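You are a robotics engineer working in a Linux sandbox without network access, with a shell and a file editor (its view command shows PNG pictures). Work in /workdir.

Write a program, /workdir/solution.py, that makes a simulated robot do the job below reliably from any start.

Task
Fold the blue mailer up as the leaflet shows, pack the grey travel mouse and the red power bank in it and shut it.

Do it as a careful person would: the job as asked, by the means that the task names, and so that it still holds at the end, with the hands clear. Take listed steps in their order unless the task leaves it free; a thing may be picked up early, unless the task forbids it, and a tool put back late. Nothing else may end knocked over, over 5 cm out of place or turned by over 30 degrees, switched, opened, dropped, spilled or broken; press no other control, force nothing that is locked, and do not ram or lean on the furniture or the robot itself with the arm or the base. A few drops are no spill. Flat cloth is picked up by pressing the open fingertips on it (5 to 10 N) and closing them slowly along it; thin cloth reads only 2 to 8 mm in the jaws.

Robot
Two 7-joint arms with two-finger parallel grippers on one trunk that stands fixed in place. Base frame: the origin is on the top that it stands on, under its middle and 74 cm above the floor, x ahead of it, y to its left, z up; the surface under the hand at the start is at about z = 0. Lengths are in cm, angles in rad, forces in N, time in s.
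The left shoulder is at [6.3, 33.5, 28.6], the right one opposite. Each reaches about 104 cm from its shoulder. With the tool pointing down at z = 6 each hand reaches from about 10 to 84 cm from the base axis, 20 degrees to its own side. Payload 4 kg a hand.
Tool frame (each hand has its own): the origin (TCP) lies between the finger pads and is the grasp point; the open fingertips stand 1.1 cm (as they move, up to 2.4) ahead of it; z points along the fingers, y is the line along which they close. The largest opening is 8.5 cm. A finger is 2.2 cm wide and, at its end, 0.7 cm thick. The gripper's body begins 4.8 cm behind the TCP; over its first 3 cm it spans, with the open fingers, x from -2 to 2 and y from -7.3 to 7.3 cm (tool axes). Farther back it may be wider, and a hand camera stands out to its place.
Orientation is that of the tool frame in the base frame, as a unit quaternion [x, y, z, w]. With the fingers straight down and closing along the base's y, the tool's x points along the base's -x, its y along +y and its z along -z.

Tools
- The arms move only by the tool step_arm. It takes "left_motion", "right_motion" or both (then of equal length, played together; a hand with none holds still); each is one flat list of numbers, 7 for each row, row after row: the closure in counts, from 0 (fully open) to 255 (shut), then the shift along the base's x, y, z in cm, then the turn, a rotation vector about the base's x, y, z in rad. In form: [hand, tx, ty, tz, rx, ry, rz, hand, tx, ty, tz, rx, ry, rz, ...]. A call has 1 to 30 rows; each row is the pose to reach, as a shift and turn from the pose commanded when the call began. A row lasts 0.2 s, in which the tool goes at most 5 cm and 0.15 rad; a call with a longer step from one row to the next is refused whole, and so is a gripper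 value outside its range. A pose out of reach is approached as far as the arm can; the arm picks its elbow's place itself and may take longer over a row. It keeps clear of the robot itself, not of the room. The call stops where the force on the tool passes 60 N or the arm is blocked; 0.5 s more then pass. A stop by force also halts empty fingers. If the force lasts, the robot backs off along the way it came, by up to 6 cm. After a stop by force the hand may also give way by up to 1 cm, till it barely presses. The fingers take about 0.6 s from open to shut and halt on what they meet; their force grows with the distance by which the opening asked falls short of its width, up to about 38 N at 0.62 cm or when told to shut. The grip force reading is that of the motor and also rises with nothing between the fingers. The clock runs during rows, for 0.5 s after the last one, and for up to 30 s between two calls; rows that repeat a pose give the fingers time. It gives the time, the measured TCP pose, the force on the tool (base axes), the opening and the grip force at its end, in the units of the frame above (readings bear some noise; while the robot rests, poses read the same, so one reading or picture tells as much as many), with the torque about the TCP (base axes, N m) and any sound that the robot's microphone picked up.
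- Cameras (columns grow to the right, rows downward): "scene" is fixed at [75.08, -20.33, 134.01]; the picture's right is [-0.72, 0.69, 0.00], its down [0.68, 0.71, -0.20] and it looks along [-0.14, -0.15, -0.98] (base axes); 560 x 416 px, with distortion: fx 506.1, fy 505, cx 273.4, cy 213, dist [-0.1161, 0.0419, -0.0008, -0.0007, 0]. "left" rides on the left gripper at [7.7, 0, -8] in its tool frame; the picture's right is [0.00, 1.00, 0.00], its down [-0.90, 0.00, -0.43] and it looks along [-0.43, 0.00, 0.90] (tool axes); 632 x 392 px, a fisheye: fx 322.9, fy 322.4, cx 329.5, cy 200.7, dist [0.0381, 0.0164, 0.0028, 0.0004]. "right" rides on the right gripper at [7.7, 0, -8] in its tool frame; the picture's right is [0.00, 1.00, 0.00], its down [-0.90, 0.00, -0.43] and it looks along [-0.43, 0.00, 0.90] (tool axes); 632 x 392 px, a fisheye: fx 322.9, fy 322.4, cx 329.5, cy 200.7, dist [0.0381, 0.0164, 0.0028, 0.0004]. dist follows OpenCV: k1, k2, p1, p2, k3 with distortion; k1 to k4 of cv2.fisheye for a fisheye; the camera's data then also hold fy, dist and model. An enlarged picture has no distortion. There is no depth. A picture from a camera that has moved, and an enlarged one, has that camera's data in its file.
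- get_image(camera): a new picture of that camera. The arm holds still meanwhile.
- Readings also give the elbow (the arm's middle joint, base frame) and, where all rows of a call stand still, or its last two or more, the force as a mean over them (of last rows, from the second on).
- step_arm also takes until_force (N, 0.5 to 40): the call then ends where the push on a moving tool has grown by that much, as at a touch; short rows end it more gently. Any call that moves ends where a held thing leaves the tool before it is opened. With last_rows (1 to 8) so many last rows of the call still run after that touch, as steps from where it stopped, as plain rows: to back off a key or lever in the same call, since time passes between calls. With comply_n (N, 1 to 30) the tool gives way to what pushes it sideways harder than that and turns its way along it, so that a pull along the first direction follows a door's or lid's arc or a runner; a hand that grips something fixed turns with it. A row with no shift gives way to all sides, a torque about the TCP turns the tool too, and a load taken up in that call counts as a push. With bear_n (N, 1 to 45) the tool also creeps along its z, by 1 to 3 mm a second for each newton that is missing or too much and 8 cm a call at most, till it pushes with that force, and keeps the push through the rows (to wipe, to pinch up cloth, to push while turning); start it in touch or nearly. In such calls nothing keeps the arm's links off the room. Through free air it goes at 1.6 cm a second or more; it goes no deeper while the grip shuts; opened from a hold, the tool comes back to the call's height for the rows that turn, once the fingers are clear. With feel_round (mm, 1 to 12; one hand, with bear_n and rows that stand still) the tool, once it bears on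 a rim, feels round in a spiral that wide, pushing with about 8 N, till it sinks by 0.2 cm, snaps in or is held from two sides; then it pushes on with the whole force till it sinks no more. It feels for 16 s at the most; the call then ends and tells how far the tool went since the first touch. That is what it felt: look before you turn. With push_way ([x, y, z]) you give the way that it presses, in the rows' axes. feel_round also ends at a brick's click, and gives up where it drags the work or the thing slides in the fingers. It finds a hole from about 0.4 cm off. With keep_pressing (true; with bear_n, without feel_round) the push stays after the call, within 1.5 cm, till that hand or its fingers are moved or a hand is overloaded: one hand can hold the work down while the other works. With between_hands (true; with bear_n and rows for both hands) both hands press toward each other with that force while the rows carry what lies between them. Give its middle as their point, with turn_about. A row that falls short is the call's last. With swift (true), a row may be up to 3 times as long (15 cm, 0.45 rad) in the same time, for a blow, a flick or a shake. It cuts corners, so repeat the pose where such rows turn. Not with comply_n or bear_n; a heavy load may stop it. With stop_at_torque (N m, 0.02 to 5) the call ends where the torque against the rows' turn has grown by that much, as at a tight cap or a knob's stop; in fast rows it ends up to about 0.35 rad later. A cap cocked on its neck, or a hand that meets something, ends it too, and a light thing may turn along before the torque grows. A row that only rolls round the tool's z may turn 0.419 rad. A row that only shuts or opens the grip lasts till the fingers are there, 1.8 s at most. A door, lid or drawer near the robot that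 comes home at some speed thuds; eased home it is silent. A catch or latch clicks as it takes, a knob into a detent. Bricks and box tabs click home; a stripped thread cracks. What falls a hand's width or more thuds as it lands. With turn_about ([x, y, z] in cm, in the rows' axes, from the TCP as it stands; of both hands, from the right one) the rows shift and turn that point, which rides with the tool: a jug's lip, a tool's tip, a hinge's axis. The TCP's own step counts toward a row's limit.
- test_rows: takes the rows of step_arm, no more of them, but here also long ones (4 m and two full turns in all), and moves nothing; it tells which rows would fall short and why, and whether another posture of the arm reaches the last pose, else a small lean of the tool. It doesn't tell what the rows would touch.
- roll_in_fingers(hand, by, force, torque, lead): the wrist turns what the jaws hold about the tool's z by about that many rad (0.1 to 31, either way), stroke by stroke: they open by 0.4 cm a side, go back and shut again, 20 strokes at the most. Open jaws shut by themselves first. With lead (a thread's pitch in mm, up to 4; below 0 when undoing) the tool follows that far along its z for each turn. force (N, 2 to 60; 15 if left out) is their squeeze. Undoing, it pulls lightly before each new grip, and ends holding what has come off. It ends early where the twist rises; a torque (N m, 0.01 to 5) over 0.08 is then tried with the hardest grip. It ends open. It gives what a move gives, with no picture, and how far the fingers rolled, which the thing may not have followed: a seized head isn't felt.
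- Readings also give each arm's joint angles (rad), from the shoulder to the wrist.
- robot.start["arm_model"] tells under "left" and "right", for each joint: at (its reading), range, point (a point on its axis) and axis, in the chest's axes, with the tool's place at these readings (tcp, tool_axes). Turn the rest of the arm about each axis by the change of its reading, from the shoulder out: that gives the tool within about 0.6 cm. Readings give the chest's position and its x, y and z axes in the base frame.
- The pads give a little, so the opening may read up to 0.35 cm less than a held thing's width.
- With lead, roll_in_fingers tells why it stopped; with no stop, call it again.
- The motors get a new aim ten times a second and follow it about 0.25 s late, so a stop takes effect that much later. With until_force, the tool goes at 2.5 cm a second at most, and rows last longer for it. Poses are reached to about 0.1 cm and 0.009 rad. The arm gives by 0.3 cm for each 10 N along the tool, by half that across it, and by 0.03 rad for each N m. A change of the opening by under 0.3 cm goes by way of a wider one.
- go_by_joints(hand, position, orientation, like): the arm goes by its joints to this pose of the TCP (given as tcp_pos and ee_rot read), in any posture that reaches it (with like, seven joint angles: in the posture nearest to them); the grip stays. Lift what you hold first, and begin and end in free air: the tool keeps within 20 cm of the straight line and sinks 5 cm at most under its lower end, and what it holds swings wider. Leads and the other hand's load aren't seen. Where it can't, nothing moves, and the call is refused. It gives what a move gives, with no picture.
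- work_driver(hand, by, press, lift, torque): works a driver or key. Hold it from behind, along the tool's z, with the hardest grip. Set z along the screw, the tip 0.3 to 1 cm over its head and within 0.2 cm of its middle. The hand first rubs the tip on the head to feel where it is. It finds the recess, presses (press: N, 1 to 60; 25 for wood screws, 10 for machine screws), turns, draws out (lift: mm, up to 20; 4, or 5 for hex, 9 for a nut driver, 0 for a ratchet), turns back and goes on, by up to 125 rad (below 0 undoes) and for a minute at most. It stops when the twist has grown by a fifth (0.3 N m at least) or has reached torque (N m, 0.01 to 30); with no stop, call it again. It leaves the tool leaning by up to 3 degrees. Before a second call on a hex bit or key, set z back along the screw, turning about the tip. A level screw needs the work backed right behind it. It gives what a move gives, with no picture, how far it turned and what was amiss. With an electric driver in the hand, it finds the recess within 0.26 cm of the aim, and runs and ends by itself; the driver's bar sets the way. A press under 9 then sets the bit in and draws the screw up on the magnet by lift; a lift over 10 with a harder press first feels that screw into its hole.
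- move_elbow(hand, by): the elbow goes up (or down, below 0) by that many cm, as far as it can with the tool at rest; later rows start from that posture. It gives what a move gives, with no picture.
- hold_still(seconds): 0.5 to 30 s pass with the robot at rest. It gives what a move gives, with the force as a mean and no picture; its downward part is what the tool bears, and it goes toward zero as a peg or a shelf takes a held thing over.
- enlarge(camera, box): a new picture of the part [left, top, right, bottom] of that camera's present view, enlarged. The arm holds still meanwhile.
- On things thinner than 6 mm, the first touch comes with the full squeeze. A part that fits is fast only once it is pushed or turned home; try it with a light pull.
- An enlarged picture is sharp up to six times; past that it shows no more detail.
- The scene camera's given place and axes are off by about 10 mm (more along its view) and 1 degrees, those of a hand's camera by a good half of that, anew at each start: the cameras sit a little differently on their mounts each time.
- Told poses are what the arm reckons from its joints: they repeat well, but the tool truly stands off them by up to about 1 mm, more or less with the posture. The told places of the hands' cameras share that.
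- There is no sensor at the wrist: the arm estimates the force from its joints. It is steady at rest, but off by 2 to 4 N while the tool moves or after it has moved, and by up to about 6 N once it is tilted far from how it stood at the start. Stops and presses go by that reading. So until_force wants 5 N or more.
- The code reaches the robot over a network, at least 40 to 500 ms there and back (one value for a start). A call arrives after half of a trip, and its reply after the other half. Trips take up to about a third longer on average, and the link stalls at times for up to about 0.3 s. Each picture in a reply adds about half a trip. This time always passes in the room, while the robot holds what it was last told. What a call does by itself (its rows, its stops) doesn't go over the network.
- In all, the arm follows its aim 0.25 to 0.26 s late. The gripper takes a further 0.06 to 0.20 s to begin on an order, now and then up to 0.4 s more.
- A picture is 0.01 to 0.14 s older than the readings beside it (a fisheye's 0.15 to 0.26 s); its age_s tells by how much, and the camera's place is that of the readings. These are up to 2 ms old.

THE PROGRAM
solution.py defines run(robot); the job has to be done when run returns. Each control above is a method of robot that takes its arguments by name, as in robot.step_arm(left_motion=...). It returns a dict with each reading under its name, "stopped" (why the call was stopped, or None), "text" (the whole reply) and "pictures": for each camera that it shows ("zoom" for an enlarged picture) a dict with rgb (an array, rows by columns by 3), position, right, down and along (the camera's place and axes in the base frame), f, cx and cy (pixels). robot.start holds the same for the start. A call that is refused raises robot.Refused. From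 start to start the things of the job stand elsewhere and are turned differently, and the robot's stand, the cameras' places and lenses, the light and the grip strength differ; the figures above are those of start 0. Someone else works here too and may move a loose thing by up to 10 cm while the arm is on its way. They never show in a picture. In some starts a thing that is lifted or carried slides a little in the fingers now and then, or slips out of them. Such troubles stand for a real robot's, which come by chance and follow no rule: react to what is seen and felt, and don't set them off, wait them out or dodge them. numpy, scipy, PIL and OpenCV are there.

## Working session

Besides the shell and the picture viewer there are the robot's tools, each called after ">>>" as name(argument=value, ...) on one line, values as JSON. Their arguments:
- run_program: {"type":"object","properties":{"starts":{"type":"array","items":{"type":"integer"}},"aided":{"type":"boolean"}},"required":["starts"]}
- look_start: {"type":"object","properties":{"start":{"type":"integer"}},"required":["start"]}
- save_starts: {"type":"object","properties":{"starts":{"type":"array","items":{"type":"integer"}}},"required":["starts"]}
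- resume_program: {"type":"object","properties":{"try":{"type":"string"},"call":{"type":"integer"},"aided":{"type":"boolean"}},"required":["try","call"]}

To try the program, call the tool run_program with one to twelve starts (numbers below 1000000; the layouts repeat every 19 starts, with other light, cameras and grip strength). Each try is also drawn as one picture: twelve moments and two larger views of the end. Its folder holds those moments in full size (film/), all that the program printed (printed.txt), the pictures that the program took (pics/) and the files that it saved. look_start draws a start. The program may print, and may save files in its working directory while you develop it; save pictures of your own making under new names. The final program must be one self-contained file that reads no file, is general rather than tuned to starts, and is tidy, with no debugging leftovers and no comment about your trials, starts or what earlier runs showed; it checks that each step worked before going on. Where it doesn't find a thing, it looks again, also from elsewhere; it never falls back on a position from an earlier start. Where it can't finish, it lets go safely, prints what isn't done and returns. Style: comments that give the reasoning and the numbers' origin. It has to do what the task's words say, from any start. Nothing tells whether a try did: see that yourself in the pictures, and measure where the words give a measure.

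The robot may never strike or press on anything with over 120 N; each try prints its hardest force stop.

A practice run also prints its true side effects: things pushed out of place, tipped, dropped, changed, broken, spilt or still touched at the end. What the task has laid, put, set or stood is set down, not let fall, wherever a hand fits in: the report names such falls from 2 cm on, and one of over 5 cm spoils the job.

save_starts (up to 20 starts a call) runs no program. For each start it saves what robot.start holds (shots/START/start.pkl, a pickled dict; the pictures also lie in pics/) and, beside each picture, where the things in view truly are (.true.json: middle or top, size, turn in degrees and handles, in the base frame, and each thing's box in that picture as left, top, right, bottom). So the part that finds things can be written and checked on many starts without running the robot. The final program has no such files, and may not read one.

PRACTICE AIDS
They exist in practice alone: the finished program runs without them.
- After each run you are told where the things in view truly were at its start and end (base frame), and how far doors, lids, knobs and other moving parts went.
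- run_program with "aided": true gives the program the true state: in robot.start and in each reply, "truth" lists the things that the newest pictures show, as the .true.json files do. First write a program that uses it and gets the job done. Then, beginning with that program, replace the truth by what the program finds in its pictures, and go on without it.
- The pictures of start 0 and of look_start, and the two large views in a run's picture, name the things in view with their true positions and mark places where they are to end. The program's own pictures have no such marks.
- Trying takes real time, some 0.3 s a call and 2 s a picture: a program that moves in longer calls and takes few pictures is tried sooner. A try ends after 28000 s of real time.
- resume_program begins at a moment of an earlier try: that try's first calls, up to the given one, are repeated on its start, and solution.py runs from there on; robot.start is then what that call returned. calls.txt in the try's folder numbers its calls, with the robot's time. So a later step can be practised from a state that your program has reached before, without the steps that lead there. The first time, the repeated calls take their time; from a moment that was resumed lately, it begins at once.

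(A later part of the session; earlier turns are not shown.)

```bash
cd /workdir; ls; wc -l src/* dev/*.py; cat mk.sh; ls runs/054_start12 runs/054_start12/pics; cat runs/054_start12/calls.txt | cut -c1-200
```

```text
__pycache__
dev
lib0.py
mk.sh
pics
runs
shots
sn.py
solution.py
src
start0
sx.py
   161 src/a_geom.py
    98 src/b_arm.py
   128 src/c_hands.py
   236 src/d_eyes.py
    71 src/e_sight.py
   436 src/f_fold.py
     5 src/g_pack.py
    76 src/h_job.py
    49 dev/arm.py
   140 dev/base.py
    28 dev/cam.py
    18 dev/chk.py
    19 dev/col.py
    52 dev/draw.py
     3 dev/e.py
    31 dev/e1.py
     5 dev/e19.py
    11 dev/e2.py
     6 dev/e20.py
    34 dev/e32.py
    35 dev/e40.py
   131 dev/hook.py
    13 dev/lay.py
    15 dev/lib.py
    58 dev/mock.py
    33 dev/model.py
    13 dev/scan.py
   237 dev/st.py
   139 dev/st2.py
    12 dev/t1.py
     9 dev/t_arm.py
  2302 total
# usage: [S=runs/NNN_startK/mark_123] [TRUST=1] [STOP=word] sh mk.sh [final]
if [ "$1" = final ]; then cat src/*.py > solution.py; else
{ cat src/*.py; if [ -n "$S" ]; then echo "STATE = '$(base64 -w0 $S.pkl)'"; else echo "STATE = None"; fi; echo "TRUST = ${TRUST:-0}; STOP = '$STOP'"; cat dev/hook.py; } > solution.py; fi; python3 -m py_compile solution.py
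runs/054_start12:
calls.txt
film
film.png
log.txt
mark_000.pkl
mark_009.pkl
mark_021.pkl
mark_033.pkl
mark_045.pkl
pics
printed.txt
snap_006.png
snap_018.png
snap_030.png
snap_042.png
solution.py

runs/054_start12/pics:
000_left.json
000_left.png
000_right.json
000_right.png
000_scene.json
000_scene.png
004_zoom.json
004_zoom.png
005_left.json
005_left.png
006_right.json
006_right.png
008_zoom.json
008_zoom.png
009_left.json
009_left.png
010_right.json
010_right.png
011_scene.json
011_scene.png
012_left.json
012_left.png
013_right.json
013_right.png
018_zoom.json
018_zoom.png
019_left.json
019_left.png
020_right.json
020_right.png
022_zoom.json
022_zoom.png
023_left.json
023_left.png
024_right.json
024_right.png
025_scene.json
025_scene.png
026_left.json
026_left.png
027_right.json
027_right.png
032_zoom.json
032_zoom.png
033_left.json
033_left.png
034_right.json
034_right.png
036_zoom.json
036_zoom.png
037_left.json
037_left.png
038_right.json
038_right.png
039_scene.json
039_scene.png
040_left.json
040_left.png
041_right.json
041_right.png
046_zoom.json
046_zoom.png
047_left.json
047_left.png
048_right.json
048_right.png
050_zoom.json
050_zoom.png
051_left.json
051_left.png
052_right.json
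052_right.png
1 4.0 s go_by_joints
2 9.7 s go_by_joints
3 9.7 s enlarge
4 9.8 s get_image
5 9.9 s get_image
6 13.3 s step_arm
7 13.3 s enlarge
8 13.5 s get_image
9 13.6 s get_image
10 14.0 s get_image
11 14.2 s get_image
12 14.3 s get_image
13 19.7 s go_by_joints
14 24.9 s go_by_joints
15 24.9 s enlarge
16 25.1 s get_image
17 25.2 s get_image
18 28.4 s step_arm
19 28.5 s enlarge
20 28.6 s get_image
21 28.8 s get_image
22 29.1 s get_image
23 29.2 s get_image
24 29.4 s get_image
25 34.8 s go_by_joints
26 40.0 s go_by_joints
27 40.0 s enlarge
28 40.1 s get_image
29 40.3 s get_image
30 43.5 s step_arm
31 43.6 s enlarge
32 43.7 s get_image
33 43.8 s get_image
34 44.2 s get_image
35 44.3 s get_image
36 44.4 s get_image
37 49.8 s go_by_joints
38 55.0 s go_by_joints
39 55.1 s enlarge
40 55.2 s get_image
41 55.3 s get_image
42 58.5 s step_arm
43 58.6 s enlarge
44 58.8 s get_image
45 58.9 s get_image
```

```bash
cd /workdir; cat src/a_geom.py src/b_arm.py src/c_hands.py
```

```text
"""Fold the blue mailer as its leaflet shows, pack the mouse and the power bank, shut it.

Lengths are in cm and angles in degrees, unless they go to the robot. Most ways are laid out
in the mailer's own frame: the origin lies on the table under the middle of its floor, x runs
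along its long side, y toward the lid. The left hand works at the end s = +1 (x > 0), the
right hand at the end s = -1. e = -1 stands for the front wall, e = +1 for the back wall.
"""
import math
import re

import cv2
import numpy as np
from scipy.spatial.transform import Rotation

X, Y, Z = np.eye(3)
ENDS = (1, -1)
HAND = {1: 'left', -1: 'right'}


class Trouble(Exception):
    """A step went wrong; the hands let go, the mailer is looked at, and the job goes on."""


# ------------------------------------------------------------------------------ geometry

def vec(*values):
    return np.array(values, float)


def unit(v):
    return np.asarray(v, float) / np.linalg.norm(v)


def sin(deg):
    return math.sin(math.radians(deg))


def cos(deg):
    return math.cos(math.radians(deg))


def bearing(v):
    return math.degrees(math.atan2(v[1], v[0]))


def wrapped(deg, period=360):
    return (deg + period / 2) % period - period / 2


def rot(axis, deg):
    """The matrix of a turn about a unit axis."""
    x, y, z = axis
    cross = np.array([[0, -z, y], [z, 0, -x], [-y, x, 0]])
    return np.eye(3) + sin(deg) * cross + (1 - cos(deg)) * cross @ cross


def turn_between(first, second):
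    """The rotation vector (rad) that leads from one orientation to another."""
    return Rotation.from_matrix(second @ first.T).as_rotvec()


def pointing(along, camera):
    """Tool axes: the fingers point along `along`, the hand's camera stands toward `camera`."""
    z = unit(along)
    x = unit(camera - z * (z @ camera))
    return np.column_stack([x, np.cross(z, x), z])


def leaning(deg, toward, camera):
    """Tool axes: fingers down, the wrist leaning by `deg` toward the level way `toward`."""
    return pointing(-(unit(toward) * sin(deg) + Z * cos(deg)), camera)


class Frame:
    """A place on the table with a heading."""

    def __init__(self, origin=(0, 0), yaw=0.0):
        self.origin, self.yaw, self.axes = vec(origin[0], origin[1], 0), yaw, rot(Z, yaw)

    def outward(self, points):
        return np.asarray(points, float) @ self.axes.T + self.origin

    def inward(self, points):
        return (np.asarray(points, float) - self.origin) @ self.axes


# ---------------------------------------------------------------------------- the mailer

CARD = 0.3                  # thickness; the creases lie in the middle of it
WALL_TOP = 6.6              # height of a rolled end wall
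END_X, WALL_Y = 9.84, 5.9   # the creases round the floor
TOP_X, INNER_X = 16.15, 16.82   # the double crease over which an end wall is rolled
LID_Y, TUCK_Y = 12.2, 23.67
EAR_X, WING_X = 9.5, 8.7


def lay_out_blank():
    """Each panel's parent, crease (a point and the way it folds) and outline on the flat blank.

    The figures were measured on pictures of the blank, rectified onto the table's plane.
    """
    def mirrored(half):
        return half + [(-x, y) for x, y in reversed(half) if x]

    panels = {
        'floor': (None, None, None, mirrored([(END_X, -WALL_Y), (END_X, WALL_Y)])),
        ('wall', -1): ('floor', (0, -WALL_Y), -X, mirrored(
            [(0, -11.0), (0.7, -11.3), (1.05, -12.05), (EAR_X, -12.05), (EAR_X, -WALL_Y)])),
        ('wall', 1): ('floor', (0, WALL_Y), X, mirrored([(EAR_X, WALL_Y), (EAR_X, LID_Y)])),
        'lid': (('wall', 1), (0, LID_Y), X, mirrored([(WING_X, LID_Y), (WING_X, TUCK_Y)])),
        'tuck': ('lid', (0, TUCK_Y), X, mirrored(
            [(8.05, TUCK_Y), (8.05, 26.5), (7.85, 27.4), (7.35, 28.15), (6.6, 28.62), (5.75, 28.8)])),
    }
    ear = [(EAR_X, 6.2), (10.3, 6.05), (14.4, 6.05), (14.75, 6.4), (14.75, 10.25), (12.4, 11.6),
           (EAR_X, 11.85)]
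    wing = [(WING_X, 12.3), (10.3, 12.8), (11.7, 14.0), (12.8, 15.3), (13.8, 17.1), (13.8, 20.75),
            (WING_X, 22.6)]
    strips = (('outer', END_X, 6.0, TOP_X, 6.0), ('top', TOP_X, 5.55, INNER_X, 5.55),
              ('inner', INNER_X, 5.55, 22.5, 5.25))
    for s in ENDS:
        for e in (1, -1):
            panels['ear', s, e] = (('wall', e), (s * EAR_X, 0), -s * Y, [(s * x, e * y) for x, y in ear])
        panels['wing', s] = ('lid', (s * WING_X, 0), -s * Y, [(s * x, y) for x, y in wing])
        parent = 'floor'
        for name, x0, w0, x1, w1 in strips:
            outline = [(s * x0, -w0), (s * x1, -w1), (s * x1, w1), (s * x0, w0)]
            panels[name, s] = (parent, (s * x0, 0), -s * Y, outline)
            parent = (name, s)
    return panels


PANELS = lay_out_blank()
CREASES = [name for name in PANELS if name != 'floor']
UPRIGHT = {('wall', -1): 90, ('wall', 1): 90}


def placed(fold):
    """For the crease angles `fold` (0 = flat): each panel's turn and shift from the flat blank."""
    out = {'floor': (np.eye(3), np.zeros(3))}
    for name in CREASES:
        parent, at, axis, _ = PANELS[name]
        turn, shift = out[parent]
        if fold.get(name):
            bend, hinge = rot(axis, fold[name]), vec(*at, CARD / 2)
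            turn, shift = turn @ bend, shift + turn @ (hinge - bend @ hinge)
        out[name] = (turn, shift)
    return out


def spot(fold, name, x, y, z=CARD / 2):
    """Where a point of the flat blank is once folded; z = 0 is the card's outer face."""
    turn, shift = placed(fold)[name]
    return turn @ vec(x, y, z) + shift


def swung(pose, point, axis, deg):
    """A pose (fingertip, tool axes, opening) turned about an axis through a point."""
    turn = rot(axis, deg)
    return turn @ (pose[0] - point) + point, turn @ pose[1], pose[2]


# ------------------------------------------------------------------------------ the arms

FULL = 8.5      # the gripper's widest opening
WRIST = 31.0    # from the TCP back to the last bending joint, as in the arm's model


def tip_ahead(gap):
    """How far the fingertips stand ahead of the TCP: 1.1 open, 2.4 shut, on 5.7 cm links."""
    return min(2.4, math.sqrt(5.7 ** 2 - (gap / 2 - 0.5) ** 2) - 3.19)


def hand_balls(gap):
    """Balls (x, y, z, radius) in the tool frame that cover the gripper and its camera."""
    tip, side = tip_ahead(gap), gap / 2
    knuckle = vec(0, 4.6 + 1.2 * gap / FULL, -6.2 - 3 * gap / FULL)
    root = vec(0, side + 1.7, tip - 5.0)
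    finger = [(0, side + 0.5, tip - back, 1.1) for back in (0.9, 2.2, 3.5)]
    finger += [(*(root + (knuckle - root) * t), 1.6) for t in (0, 0.5, 1)]
    balls = finger + [(x, -y, z, r) for x, y, z, r in finger]
    balls += [(0, 0, -6.8, 2.6), (7.6, 0, -10.2, 2.6), (5.5, 2, -15, 2.4), (5.5, -2, -15, 2.4),
              (-3.4, 0, -10.2, 2.2)]
    return np.array(balls + [(0, 0, -back, 4.3) for back in np.arange(12.5, WRIST + 2, 3.2)])


class Arm:
    """One arm's kinematics, from the model that the robot tells at the start."""

    def __init__(self, start, hand):
        model, chest = start['arm_model'][hand], vec(*start['chest position'])
        self.at, self.limits = vec(*model['at']), np.array(model['range'])
        self.points = np.array(model['point']) + chest
        self.axes = np.array([unit(axis) for axis in model['axis']])
        self.tcp = vec(*model['tcp']) + chest
        self.tool = Rotation.from_matrix(np.array(model['tool_axes']).T).as_matrix()
        self.shoulder = self.points[1]

    def forward(self, angles):
        """TCP, tool axes, and a point and the axis of each joint."""
        bends = Rotation.from_rotvec(self.axes * (angles - self.at)[:, None]).as_matrix()
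        turn, shift, points, axes = np.eye(3), np.zeros(3), [], []
        for point, axis, bend in zip(self.points, self.axes, bends):
            points.append(turn @ point + shift)
            axes.append(turn @ axis)
            turn, shift = turn @ bend, shift + turn @ (point - bend @ point)
        return turn @ self.tcp + shift, turn @ self.tool, np.array(points), np.array(axes)

    @staticmethod
    def swivel(points):
        """How far (rad) the elbow is swung from straight up, about the shoulder-wrist line."""
        line = unit(points[5] - points[1])
        up, elbow = unit(Z - line * line[2]), points[3] - points[1]
        return math.atan2(elbow @ np.cross(up, line), elbow @ up)

    def room(self, angles):
        """Degrees left to the nearest end of a joint."""
        return math.degrees(np.minimum(angles - self.limits[:, 0], self.limits[:, 1] - angles).min())

    def solve(self, tcp, tool, swivel, angles):
        """The joint angles for a pose that lie nearest to `angles`, or None (damped Newton)."""
        for _ in range(40):
            here, axes_here, points, axes = self.forward(angles)
            swing = self.swivel(points)
            error = np.r_[(tcp - here) / 30, turn_between(axes_here, tool),
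                          0.3 * (math.radians(swivel) - swing)]
            if np.abs(error).max() < 2e-3:
                return angles
            slope = np.zeros((7, 7))
            slope[:3], slope[3:6] = np.cross(axes, here - points).T / 30, axes.T
            for i in range(4):
                moved = points.copy()
                moved[i + 1:] += 1e-4 * np.cross(axes[i], points[i + 1:] - points[i])
                slope[6, i] = 0.3 * (self.swivel(moved) - swing) / 1e-4
            change = slope.T @ np.linalg.solve(slope @ slope.T + 1e-4 * np.eye(7), error)
            angles = angles + change * min(1, 0.4 / np.abs(change).max())
            angles[3] = max(angles[3], 0.05)
        return None

    def posture(self, tcp, tool, swivel):
        """Joint angles for a pose with the elbow up, of the two wrist flips the freer; or None."""
        wrist = tcp - WRIST * tool[:, 2] - self.shoulder
        heading = math.atan2(wrist[1], wrist[0]) * self.axes[0][2]
        for bend in (1.2, -0.6):
            angles = self.solve(tcp, tool, swivel, vec(heading, 0.7, 0, 1.2, 0, bend, 0))
            if angles is not None:
                flipped = angles + vec(0, 0, 0, 0, math.pi, -2 * angles[5], math.pi)
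                return max((wrapped(a, 2 * math.pi) for a in (angles, flipped)),
                           key=lambda a: min(self.room(a), 20) - abs(a[4]))
        return None

    def balls(self, angles, gap):
        """Balls (x, y, z, radius) in the base frame that cover the arm and its hand."""
        tcp, tool, points, _ = self.forward(angles)
        hand = hand_balls(gap)
        hand[:, :3] = hand[:, :3] @ tool.T + tcp
        links = [np.linspace(points[a], points[b], 12) for a, b in ((1, 3), (3, 5))]
        return np.vstack([hand, np.c_[np.vstack(links), np.full(24, 6.0)]])


class Hands:
    """Moves the hands. A pose is (fingertips' middle, tool axes, opening), given in `frame`."""

    def __init__(self, robot):
        self.robot, self.now, self.frame = robot, robot.start, Frame()
        self.arms = {s: Arm(robot.start, HAND[s]) for s in ENDS}
        # step_arm takes shifts from the pose last commanded, so that pose is kept track of.
        self.aim = {s: self.measured(s) for s in ENDS}
        self.gap = {s: min(FULL, self.opening(s)) for s in ENDS}
        self.clicks = 0

    def measured(self, s):
        return vec(*self.now[HAND[s] + '_tcp_pos']), Rotation.from_quat(self.now[HAND[s] + '_ee_rot']).as_matrix()

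    def opening(self, s):
        return self.now[HAND[s] + '_finger_gap']

    def joints(self, s):
        return vec(*self.now[HAND[s] + '_joint angles'])

    def force(self, s):
        return vec(*self.now[HAND[s] + '_contact_force']) @ self.frame.axes

    def pose(self, s, measured=False):
        tcp, axes = self.measured(s) if measured else self.aim[s]
        return self.frame.inward(tcp + axes[:, 2] * tip_ahead(self.gap[s])), self.frame.axes.T @ axes, self.gap[s]

    def tcp(self, pose):
        """The TCP's place and axes in the base frame for a pose."""
        axes = self.frame.axes @ pose[1]
        return self.frame.outward(pose[0]) - axes[:, 2] * tip_ahead(pose[2]), axes

    def balls(self):
        return np.vstack([self.arms[s].balls(self.joints(s), min(FULL, self.opening(s))) for s in ENDS])

    def call(self, control, **arguments):
        try:
            self.now = getattr(self.robot, control)(**arguments)
        except self.robot.Refused as refusal:
            raise Trouble(f'{control} was refused: {refusal}') from refusal
        self.clicks += sum(line.count('click') for line in self.now['text'].splitlines()
                           if line.startswith('heard'))
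        return self.now['stopped']

    def rows(self, s, way, step, turn):
        """A way cut into rows of at most `step` cm and `turn` rad."""
        rows, (tip, axes, gap) = [], self.pose(s)
        for next_tip, next_axes, next_gap in way:
            shift, swing = vec(*next_tip) - tip, turn_between(axes, next_axes)
            count = math.ceil(max(np.linalg.norm(shift) / step, np.linalg.norm(swing) / turn,
                                  abs(next_gap - gap) / 2.5, 0.5) - 1e-6)
            rows += [(tip + shift * t, Rotation.from_rotvec(swing * t).as_matrix() @ axes,
                      gap + (next_gap - gap) * t) for t in np.arange(1, count + 1) / count]
            tip, axes, gap = rows[-1]
        return rows

    def move(self, ways, step=3.0, turn=0.12, carrying=False, **options):
        """Lead one or both hands along their ways. True if a touch (until_force) ended the move."""
        if -1 in ways:
            self.keep_elbow_up()
        rows = {s: self.rows(s, way, step, turn) for s, way in ways.items()}
        while any(rows.values()):
            count, motions = min(30, max(map(len, rows.values()))), {}
            for s in rows:
                part = (rows[s] + (rows[s][-1:] or [self.pose(s)]) * count)[:count]
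                (from_tcp, from_axes), motion = self.aim[s], []
                for pose in part:
                    tcp, axes = self.aim[s] = self.tcp(pose)
                    motion += [round(255 * (1 - pose[2] / FULL)), *(tcp - from_tcp), *turn_between(from_axes, axes)]
                motions[HAND[s] + '_motion'], self.gap[s] = [float(x) for x in motion], part[-1][2]
            stopped = self.call('step_arm', **motions, **options)
            for s in ENDS:
                if stopped or (s in rows and ('bear_n' in options or self.astray(s))):
                    self.aim[s] = self.measured(s)
            if not stopped:
                rows = {s: rows[s][count:] for s in rows}
                continue
            row = re.search(r'row (\d+)', stopped)
            done = min(count, int(row.group(1)) if row else count) - 1
            for s in rows:
                self.gap[s] = rows[s][min(done, len(rows[s]) - 1)][2] if rows[s] else self.gap[s]
            if 'left the tool' in stopped and not carrying:
                # Card that slides off a finger counts as a lost load; that does no harm.
                rows = {s: self.rows(s, rows[s][done:] or rows[s][-1:], step, turn) for s in rows}
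            elif 'until_force' in options and not re.search('blocked|limit|left the tool', stopped):
                return True
            else:
                raise Trouble(stopped.split(';')[0])
        return False

    def astray(self, s):
        """Whether a hand is farther from its aim than its give (0.03 cm a newton) explains.

        The robot's own aim has then changed too: a row fell short, or a press had been kept up.
        """
        (tcp, axes), (aim, aim_axes) = self.measured(s), self.aim[s]
        load = np.linalg.norm(self.force(s))
        return (np.linalg.norm(tcp - aim) > 0.3 + 0.06 * load
                or np.linalg.norm(turn_between(axes, aim_axes)) > 0.03 + 0.006 * load)

    def keep_elbow_up(self):
        """The right elbow tends to swing out behind, toward the partition at the table's back."""
        arm = self.arms[-1]
        if math.degrees(arm.swivel(arm.forward(self.joints(-1))[2])) < -22:
            self.call('move_elbow', hand=HAND[-1], by=6)

    def travel(self, s, pose, swivel=0):
        """Go to a pose in free air and take the elbow-up posture there, as rows let it drift."""
        arm, (tcp, axes) = self.arms[s], self.tcp(pose)
        angles = arm.posture(tcp, axes, swivel)
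        if angles is None or arm.room(angles) < 0:
            raise Trouble(f'the {HAND[s]} arm has no posture for the pose wanted')
        stopped = self.call('go_by_joints', hand=HAND[s], position=tcp.tolist(), like=angles.tolist(),
                            orientation=Rotation.from_matrix(axes).as_quat().tolist())
        self.aim[s] = self.measured(s)
        if stopped:
            self.aim[-s] = self.measured(-s)
            raise Trouble(stopped.split(';')[0])

    def settle(self, poses):
        """Lead the hands to poses in free air; an arm whose posture has drifted gets a fresh one."""
        self.move({s: [pose] for s, pose in poses.items()}, step=4, turn=0.14)
        for s, pose in poses.items():
            angles = self.arms[s].posture(*self.tcp(pose), 0)
            if angles is not None and np.abs(angles - self.joints(s)).max() > math.radians(45):
                self.travel(s, pose)
```

```bash
cd /workdir; cat src/d_eyes.py src/e_sight.py
```

```text
# -------------------------------------------------------------------------------- seeing

class View:
    """One picture: where points fall in it, and what its pixels may be."""

    def __init__(self, camera, picture, mount, balls):
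        self.camera, self.picture, self.mount = camera, picture, mount
        self.remount(np.zeros(6))
        rgb = cv2.GaussianBlur(picture['rgb'].astype(np.float32), (0, 0), 0.7)
        # The bright, warm pixels are mostly table: scaled to be neutral, they undo the colour cast.
        warm = rgb[(rgb[..., 2] < 1.1 * rgb[..., 0]) & (rgb.max(2) < 250) & (rgb.min(2) > 20)]
        if len(warm) > 100:
            bright = warm[warm.sum(1) >= np.median(warm.sum(1))]
            rgb = rgb / np.median(bright / bright[:, :1], axis=0).astype(np.float32)
            self.table_light = float(np.median(bright[:, 0]))
        else:
            self.table_light = 180.0
        self.rgb = rgb
        self.open = self.past_robot(balls)
        # (blue - red) / blue is about 0.5 on the card and under 0.2 on grey and black things.
        # Cloth of a deeper blue has less green than the card's two thirds of its blue.
        red, green, blue = rgb.transpose(2, 0, 1)
        self.blue = np.minimum((blue - red) / (blue + 20) - 0.27, (green + 8) / (blue + 8) - 0.45)
        self.card = np.clip(cv2.resize(self.blue, None, fx=0.5, fy=0.5, interpolation=cv2.INTER_AREA) * 10,
                            -1, 1) * cv2.resize(self.open, None, fx=0.5, fy=0.5)

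    def remount(self, fix):
        """Correct the told camera pose by a shift (cm) and a turn (degrees) in its mount's axes."""
        told = self.picture
        turn = Rotation.from_rotvec(self.mount @ np.radians(fix[3:])).as_matrix()
        self.eye = np.asarray(told['position']) + self.mount @ fix[:3]
        self.axes = turn @ np.column_stack([told['right'], told['down'], told['along']])

    def project(self, points):
        """Pixel (column, row) of each point, by OpenCV's lens models."""
        told = self.picture
        local = (np.asarray(points, float) - self.eye) @ self.axes
        off_axis = np.hypot(local[..., 0], local[..., 1]) + 1e-9
        k = told.get('dist')
        if k is not None and told.get('model') == 'fisheye':
            angle = np.arctan2(off_axis, local[..., 2])
            scale = angle * np.polyval([*k[::-1], 1], np.minimum(angle, 1.5) ** 2) / off_axis
            x, y = local[..., 0] * scale, local[..., 1] * scale
        else:
            depth = np.maximum(local[..., 2], 0.1 * off_axis)
            x, y = local[..., 0] / depth, local[..., 1] / depth
            if k is not None:
                r2 = np.minimum(x * x + y * y, 1.0)
                scale = 1 + k[0] * r2 + k[1] * r2 ** 2 + k[4] * r2 ** 3
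                x, y = (x * scale + 2 * k[2] * x * y + k[3] * (r2 + 2 * x * x),
                        y * scale + k[2] * (r2 + 2 * y * y) + 2 * k[3] * x * y)
        return np.stack([told['f'] * x + told['cx'], told.get('fy', told['f']) * y + told['cy']], -1)

    def past_robot(self, balls):
        """1 where the picture looks past the robot, 0 where an arm or a hand may be."""
        mask = np.ones(self.rgb.shape[:2], np.float32)
        slack = 2.0 if self.camera == 'scene' else 0.3      # what the told camera pose may be off by
        ring = np.radians(np.arange(0, 360, 30))
        for *centre, radius in balls:
            ray = centre - self.eye
            if ray @ self.axes[:, 2] > radius + 1:
                across = pointing(ray, self.axes[:, 0] + 0.1 * self.axes[:, 1])
                rim = centre + (radius + slack) * np.c_[np.cos(ring), np.sin(ring)] @ across[:, :2].T
                cv2.fillPoly(mask, [self.project(rim).astype(np.int32)], 0)
        return mask


def sample(image, pixels):
    """An image's values at an array of pixels; 0 outside it."""
    grid = pixels.reshape(-1, pixels.shape[-2], 2).astype(np.float32)
    return cv2.remap(image, grid, None, cv2.INTER_LINEAR).reshape(pixels.shape[:-1])


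def climb(score, start, steps, halvings):
    """Pattern search: walk each parameter by its step while the score rises, then halve the steps."""
    best, top = np.array(start, float), score(start)
    for scale in 0.5 ** np.arange(halvings):
        for _ in range(8):
            before = top
            for i in np.flatnonzero(steps):
                for step in (steps[i] * scale, -steps[i] * scale):
                    trial = best.copy()
                    trial[i] += step
                    value = score(trial)
                    if value > top:
                        best, top = trial, value
                        break
            if top == before:
                break
    return best, top


class Outline:
    """The mailer's panels as rims of points. A state is x, y, yaw and the crease angles."""

    def __init__(self):
        self.rims, self.spans, first = {}, [], 0
        for name, (_, _, _, corners) in PANELS.items():
            corners = np.array(corners, float)
            rim = np.vstack([np.linspace(a, b, 2 * math.ceil(np.linalg.norm(b - a) / 0.9) + 1)[1::2]
                             for a, b in zip(corners, np.roll(corners, -1, 0))])
            self.rims[name] = np.c_[rim, np.full(len(rim), CARD / 2)]
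            self.spans.append(slice(first, first + len(rim)))
            first += len(rim)

    def points(self, state):
        """All rim points in the base frame, and their panels' normals."""
        frame, panels = Frame(state[:2], state[2]), placed(dict(zip(CREASES, state[3:])))
        points = [self.rims[name] @ turn.T + shift for name, (turn, shift) in panels.items()]
        normals = [np.tile(turn[:, 2], (len(self.rims[name]), 1)) for name, (turn, _) in panels.items()]
        return frame.outward(np.vstack(points)), np.vstack(normals) @ frame.axes.T

    @staticmethod
    def pixels(view, points, normals):
        """The rims as the camera sees them: cut edges aren't blue, so only the nearer face counts."""
        side = np.sign(np.sum((view.eye - points) * normals, axis=1, keepdims=True))
        return view.project(points + side * normals * CARD / 2)

    def silhouette(self, pixels, shape):
        mask = np.zeros(shape, np.uint8)
        for span in self.spans:
            cv2.fillPoly(mask, [np.round(pixels[span] * 8).astype(np.int32)], 1, shift=3)
        return mask

    def cover(self, views, state):
        """Blue pixels under the silhouette, less the others under it."""
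        shape = self.points(state)
        return sum(float(view.card[self.silhouette(self.pixels(view, *shape) / 2 - 0.25,
                                                   view.card.shape) > 0].sum()) for view in views)

    def edges(self, view, shape, reach):
        """Match the silhouette's points with the nearest end of the blue along their normals.

        Gives the matched points' numbers, normals and pixels, and how many points were in view.
        """
        pixels = self.pixels(view, *shape)
        mask = self.silhouette(pixels, view.blue.shape).astype(np.float32)
        along = np.vstack([np.roll(pixels[span], -1, 0) - np.roll(pixels[span], 1, 0) for span in self.spans])
        normal = along[:, ::-1] * (1, -1) / (np.linalg.norm(along, axis=1, keepdims=True) + 1e-9)

        def beside(image, offsets):
            return sample(image, pixels[:, None] + np.asarray(offsets)[:, None] * normal[:, None])

        sides = beside(mask, (-2.5, 2.5))
        normal[sides[:, 1] > sides[:, 0]] *= -1
        in_view = ((beside(mask, (2.5, 4.0)).max(1) < 0.1) & (beside(mask, (-2.0, -3.0)).min(1) > 0.9)
                   & (beside(view.open, (-4.0, 0.0, 4.0)).min(1) > 0.9))
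        offsets = np.arange(-reach - 2, reach + 3.0)
        blue, free = beside(view.blue, offsets), beside(view.open, offsets)
        inside, outside = blue[:, 2:-2], blue[:, 3:-1]
        ends = (inside > 0) & (outside <= 0) & (blue[:, :-4] > 0) & (blue[:, 4:] <= 0) & (free[:, 4:] > 0.9)
        where = np.where(ends, offsets[2:-2] + inside / np.maximum(inside - outside, 1e-6), np.inf)
        nearest = where[np.arange(len(where)), np.abs(where).argmin(1)]
        found = np.flatnonzero(in_view & np.isfinite(nearest))
        return found, normal[found], pixels[found] + nearest[found, None] * normal[found], in_view.sum()

    def fit(self, views, state, spread, fixes, calibrate=False):
        """Gauss-Newton on the silhouette's edges, with `spread` as each parameter's prior deviation.

        With `calibrate`, the cameras' mounting errors in `fixes` are solved for too. Gives the
        state, and for each view how many edge points it shows and how many of them fit.
        """
        cameras, free = list(fixes) if calibrate else [], np.flatnonzero(spread)
        guess = np.r_[state[free], np.zeros(6 * len(cameras))]
        # The cameras are told to about 1 cm and 1 degree.
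        weight = 1 / np.r_[spread[free], np.ones(6 * len(cameras))] ** 2
        state = state.copy()
        for reach in (24, 24, 16, 10, 6, 4, 3, 3) if calibrate else (12, 8, 6, 4, 3, 3):
            shape = self.points(state)
            nudged = [self.points(state + 0.05 * np.eye(len(state))[i]) for i in free]
            now = np.concatenate([state[free]] + [fixes[camera] for camera in cameras])
            hessian, gradient, tally = np.diag(weight), weight * (guess - now), []
            for view in views:
                view.remount(fixes[view.camera])
                found, normal, target, in_view = self.edges(view, shape, reach)

                def misses(points, normals):
                    return np.sum((target - self.pixels(view, points[found], normals[found])) * normal, axis=1)

                miss, slope = misses(*shape), np.zeros((len(found), len(now)))
                for i, other in enumerate(nudged):
                    slope[:, i] = (miss - misses(*other)) / 0.05
                for i in range(6 * calibrate):
                    view.remount(fixes[view.camera] + 0.05 * np.eye(6)[i])
                    slope[:, len(free) + 6 * cameras.index(view.camera) + i] = (miss - misses(*shape)) / 0.05
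                # Neighbouring points err alike, so each counts as if it were 3 px off; outliers less.
                trust = 1 / (1 + (3 * miss / reach) ** 2) ** 2 / 3 ** 2
                hessian += slope.T @ (slope * trust[:, None])
                gradient += slope.T @ (miss * trust)
                tally.append((in_view, np.sum(np.abs(miss) < 2.5)))
            change = np.linalg.solve(hessian, gradient)
            state[free] += change[:len(free)]
            for camera, part in zip(cameras, change[len(free):].reshape(-1, 6)):
                fixes[camera] = fixes[camera] + part
        for view in views:
            view.remount(fixes[view.camera])
        return state, np.array(tally)

    def find_blank(self, views):
        """The flat blank anywhere within the arms' reach: the largest patch of blue, turned to fit."""
        grid = np.stack(np.meshgrid(np.arange(-20, 110.0), np.arange(-110, 110.0), [CARD]), -1)[:, :, 0]
        blue = np.max([sample(view.card, view.project(grid) / 2) for view in views], axis=0)
        patch = cv2.GaussianBlur(np.maximum(blue, 0), (0, 0), 9)
        middle = grid[np.unravel_index(patch.argmax(), patch.shape)]
        # The blank's middle of area lies 6.5 cm behind its floor's.
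        starts = [np.r_[(middle - 6.5 * rot(Z, yaw) @ Y)[:2], yaw, np.zeros(len(CREASES))]
                  for yaw in range(0, 360, 10)]
        start = max(starts, key=lambda state: self.cover(views, state))
        return climb(lambda state: self.cover(views, state), start, vec(2, 2, 4), 3)[0]


def find_table_edge(views, blank):
    """The table's edge in front of the blank, where bright table gives way to dark floor.

    Gives a frame on the edge, next to the robot's base: x runs along it, y into the table.
    """
    reach, along = np.arange(2, 40, 0.25), np.arange(-40, 40.0)
    best = (0.0, None)
    for yaw in blank.yaw + np.arange(-50, 50, 0.5):
        line = Frame(blank.origin, yaw)
        grid = line.outward(np.stack(np.meshgrid(along, -reach, [0.0]), -1)[:, :, 0])
        drop, count = np.zeros(len(reach) - 4), np.zeros(len(reach) - 4)
        for view in views:
            pixels = view.project(grid)
            light = sample(view.rgb[..., 0].copy(), pixels) / view.table_light
            usable = (sample(view.open, pixels) > 0.9) & (sample(view.blue, pixels) < -0.05)
            both = usable[:-4] & usable[4:]
            drop += np.sum(np.clip(light[:-4] - light[4:], -0.5, 0.5) * both, axis=1)
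            count += both.sum(1)
        contrast = drop / (count + 20)
        if contrast.max() > best[0]:
            edge = Frame(line.outward(-Y * reach[contrast.argmax() + 2]), yaw)
            best = (contrast.max(), Frame(edge.outward(X * edge.inward(np.zeros(3))[0]), yaw))
    return best[1] if best[0] > 0.12 else None


class Eyes:
    """Takes pictures, and keeps what is known of the cameras' mounting errors."""

    def __init__(self, robot, hands):
        self.robot, self.hands, self.outline = robot, hands, Outline()
        self.fixes = {camera: np.zeros(6) for camera in ('scene', 'left', 'right')}
        self.overview = self.view('scene', robot.start['pictures']['scene'])

    def view(self, camera, picture):
        mount = np.eye(3) if camera == 'scene' else self.hands.measured(1 if camera == 'left' else -1)[1]
        view = View(camera, picture, mount, self.hands.balls())
        view.remount(self.fixes[camera])
        return view

    def take(self, camera):
        return self.view(camera, self.robot.get_image(camera=camera)['pictures'][camera])

    def close_up(self, middle, half):
        """The scene camera's picture of what lies within `half` cm of a point."""
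        self.overview.remount(self.fixes['scene'])
        corners = self.overview.project(middle + half * np.array([X, -X, Y, -Y]))
        size = self.overview.rgb.shape[1::-1]
        low, high = np.clip(corners.min(0), 0, size), np.clip(corners.max(0), 0, size)
        if (high - low).min() < 40:
            return self.take('scene')
        box = [int(x) for x in (*low, *high)]
        return self.view('scene', self.robot.enlarge(camera='scene', box=box)['pictures']['zoom'])

    def all_views(self, middle, half=32):
        # The scene comes first: a hand camera's picture lags, and the arm has by then come to rest.
        return [self.close_up(middle, half), self.take('left'), self.take('right')]

    def read_mailer(self, views, box, fold, doubtful, known):
        """The mailer's place and crease angles, or None if no shape of it explains the views.

        `fold` is what is expected. The `doubtful` creases may be anywhere, the `known` ones are
        held by the box itself, those that were never bent stay flat, and the rest may have crept.
        """
        outline = self.outline
        state = np.r_[box.origin[:2], box.yaw, [fold[name] for name in CREASES]]
        spread = np.r_[5, 5, 10, [0 if name in known else 10 if name in doubtful or abs(fold[name]) > 8 else 2
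                                  for name in CREASES]]
        steps = np.where(spread == 10, 8.0, 0.0)
        steps[:3] = 2, 2, 4

        def cover(trial):
            # A crease that the views don't show stays as expected: a pixel for each degree off.
            return outline.cover(views, trial) - np.abs(trial - expected)[3:].sum()

        expected = state
        for thorough in (False, True):
            if thorough:
                # Someone may have moved it, or a crease may have given way.
                doubtful = [name for name in CREASES if name not in known]
                starts = [state + np.r_[dx, dy, turn, np.zeros(len(CREASES))] for dx in range(-12, 13, 6)
                          for dy in range(-12, 13, 6) for turn in (-40, -20, 0, 20, 40)]
                state = max(starts, key=cover)
            state = climb(cover, state, steps[:3], 2)[0]
            for name in [name for name in CREASES if name in doubtful]:
                i = 3 + CREASES.index(name)
                state = max([state] + [np.r_[state[:i], angle, state[i + 1:]] for angle in range(0, 121, 10)],
                            key=cover)
            state = climb(cover, state, steps, 3)[0]
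            state, tally = outline.fit(views, state, spread, self.fixes)
            self.tally = tally
            in_view, fitting = tally.sum(0)
            if fitting > max(60, 0.75 * in_view):
                return Frame(state[:2], state[2]), dict(zip(CREASES, state[3:]))
        return None
```

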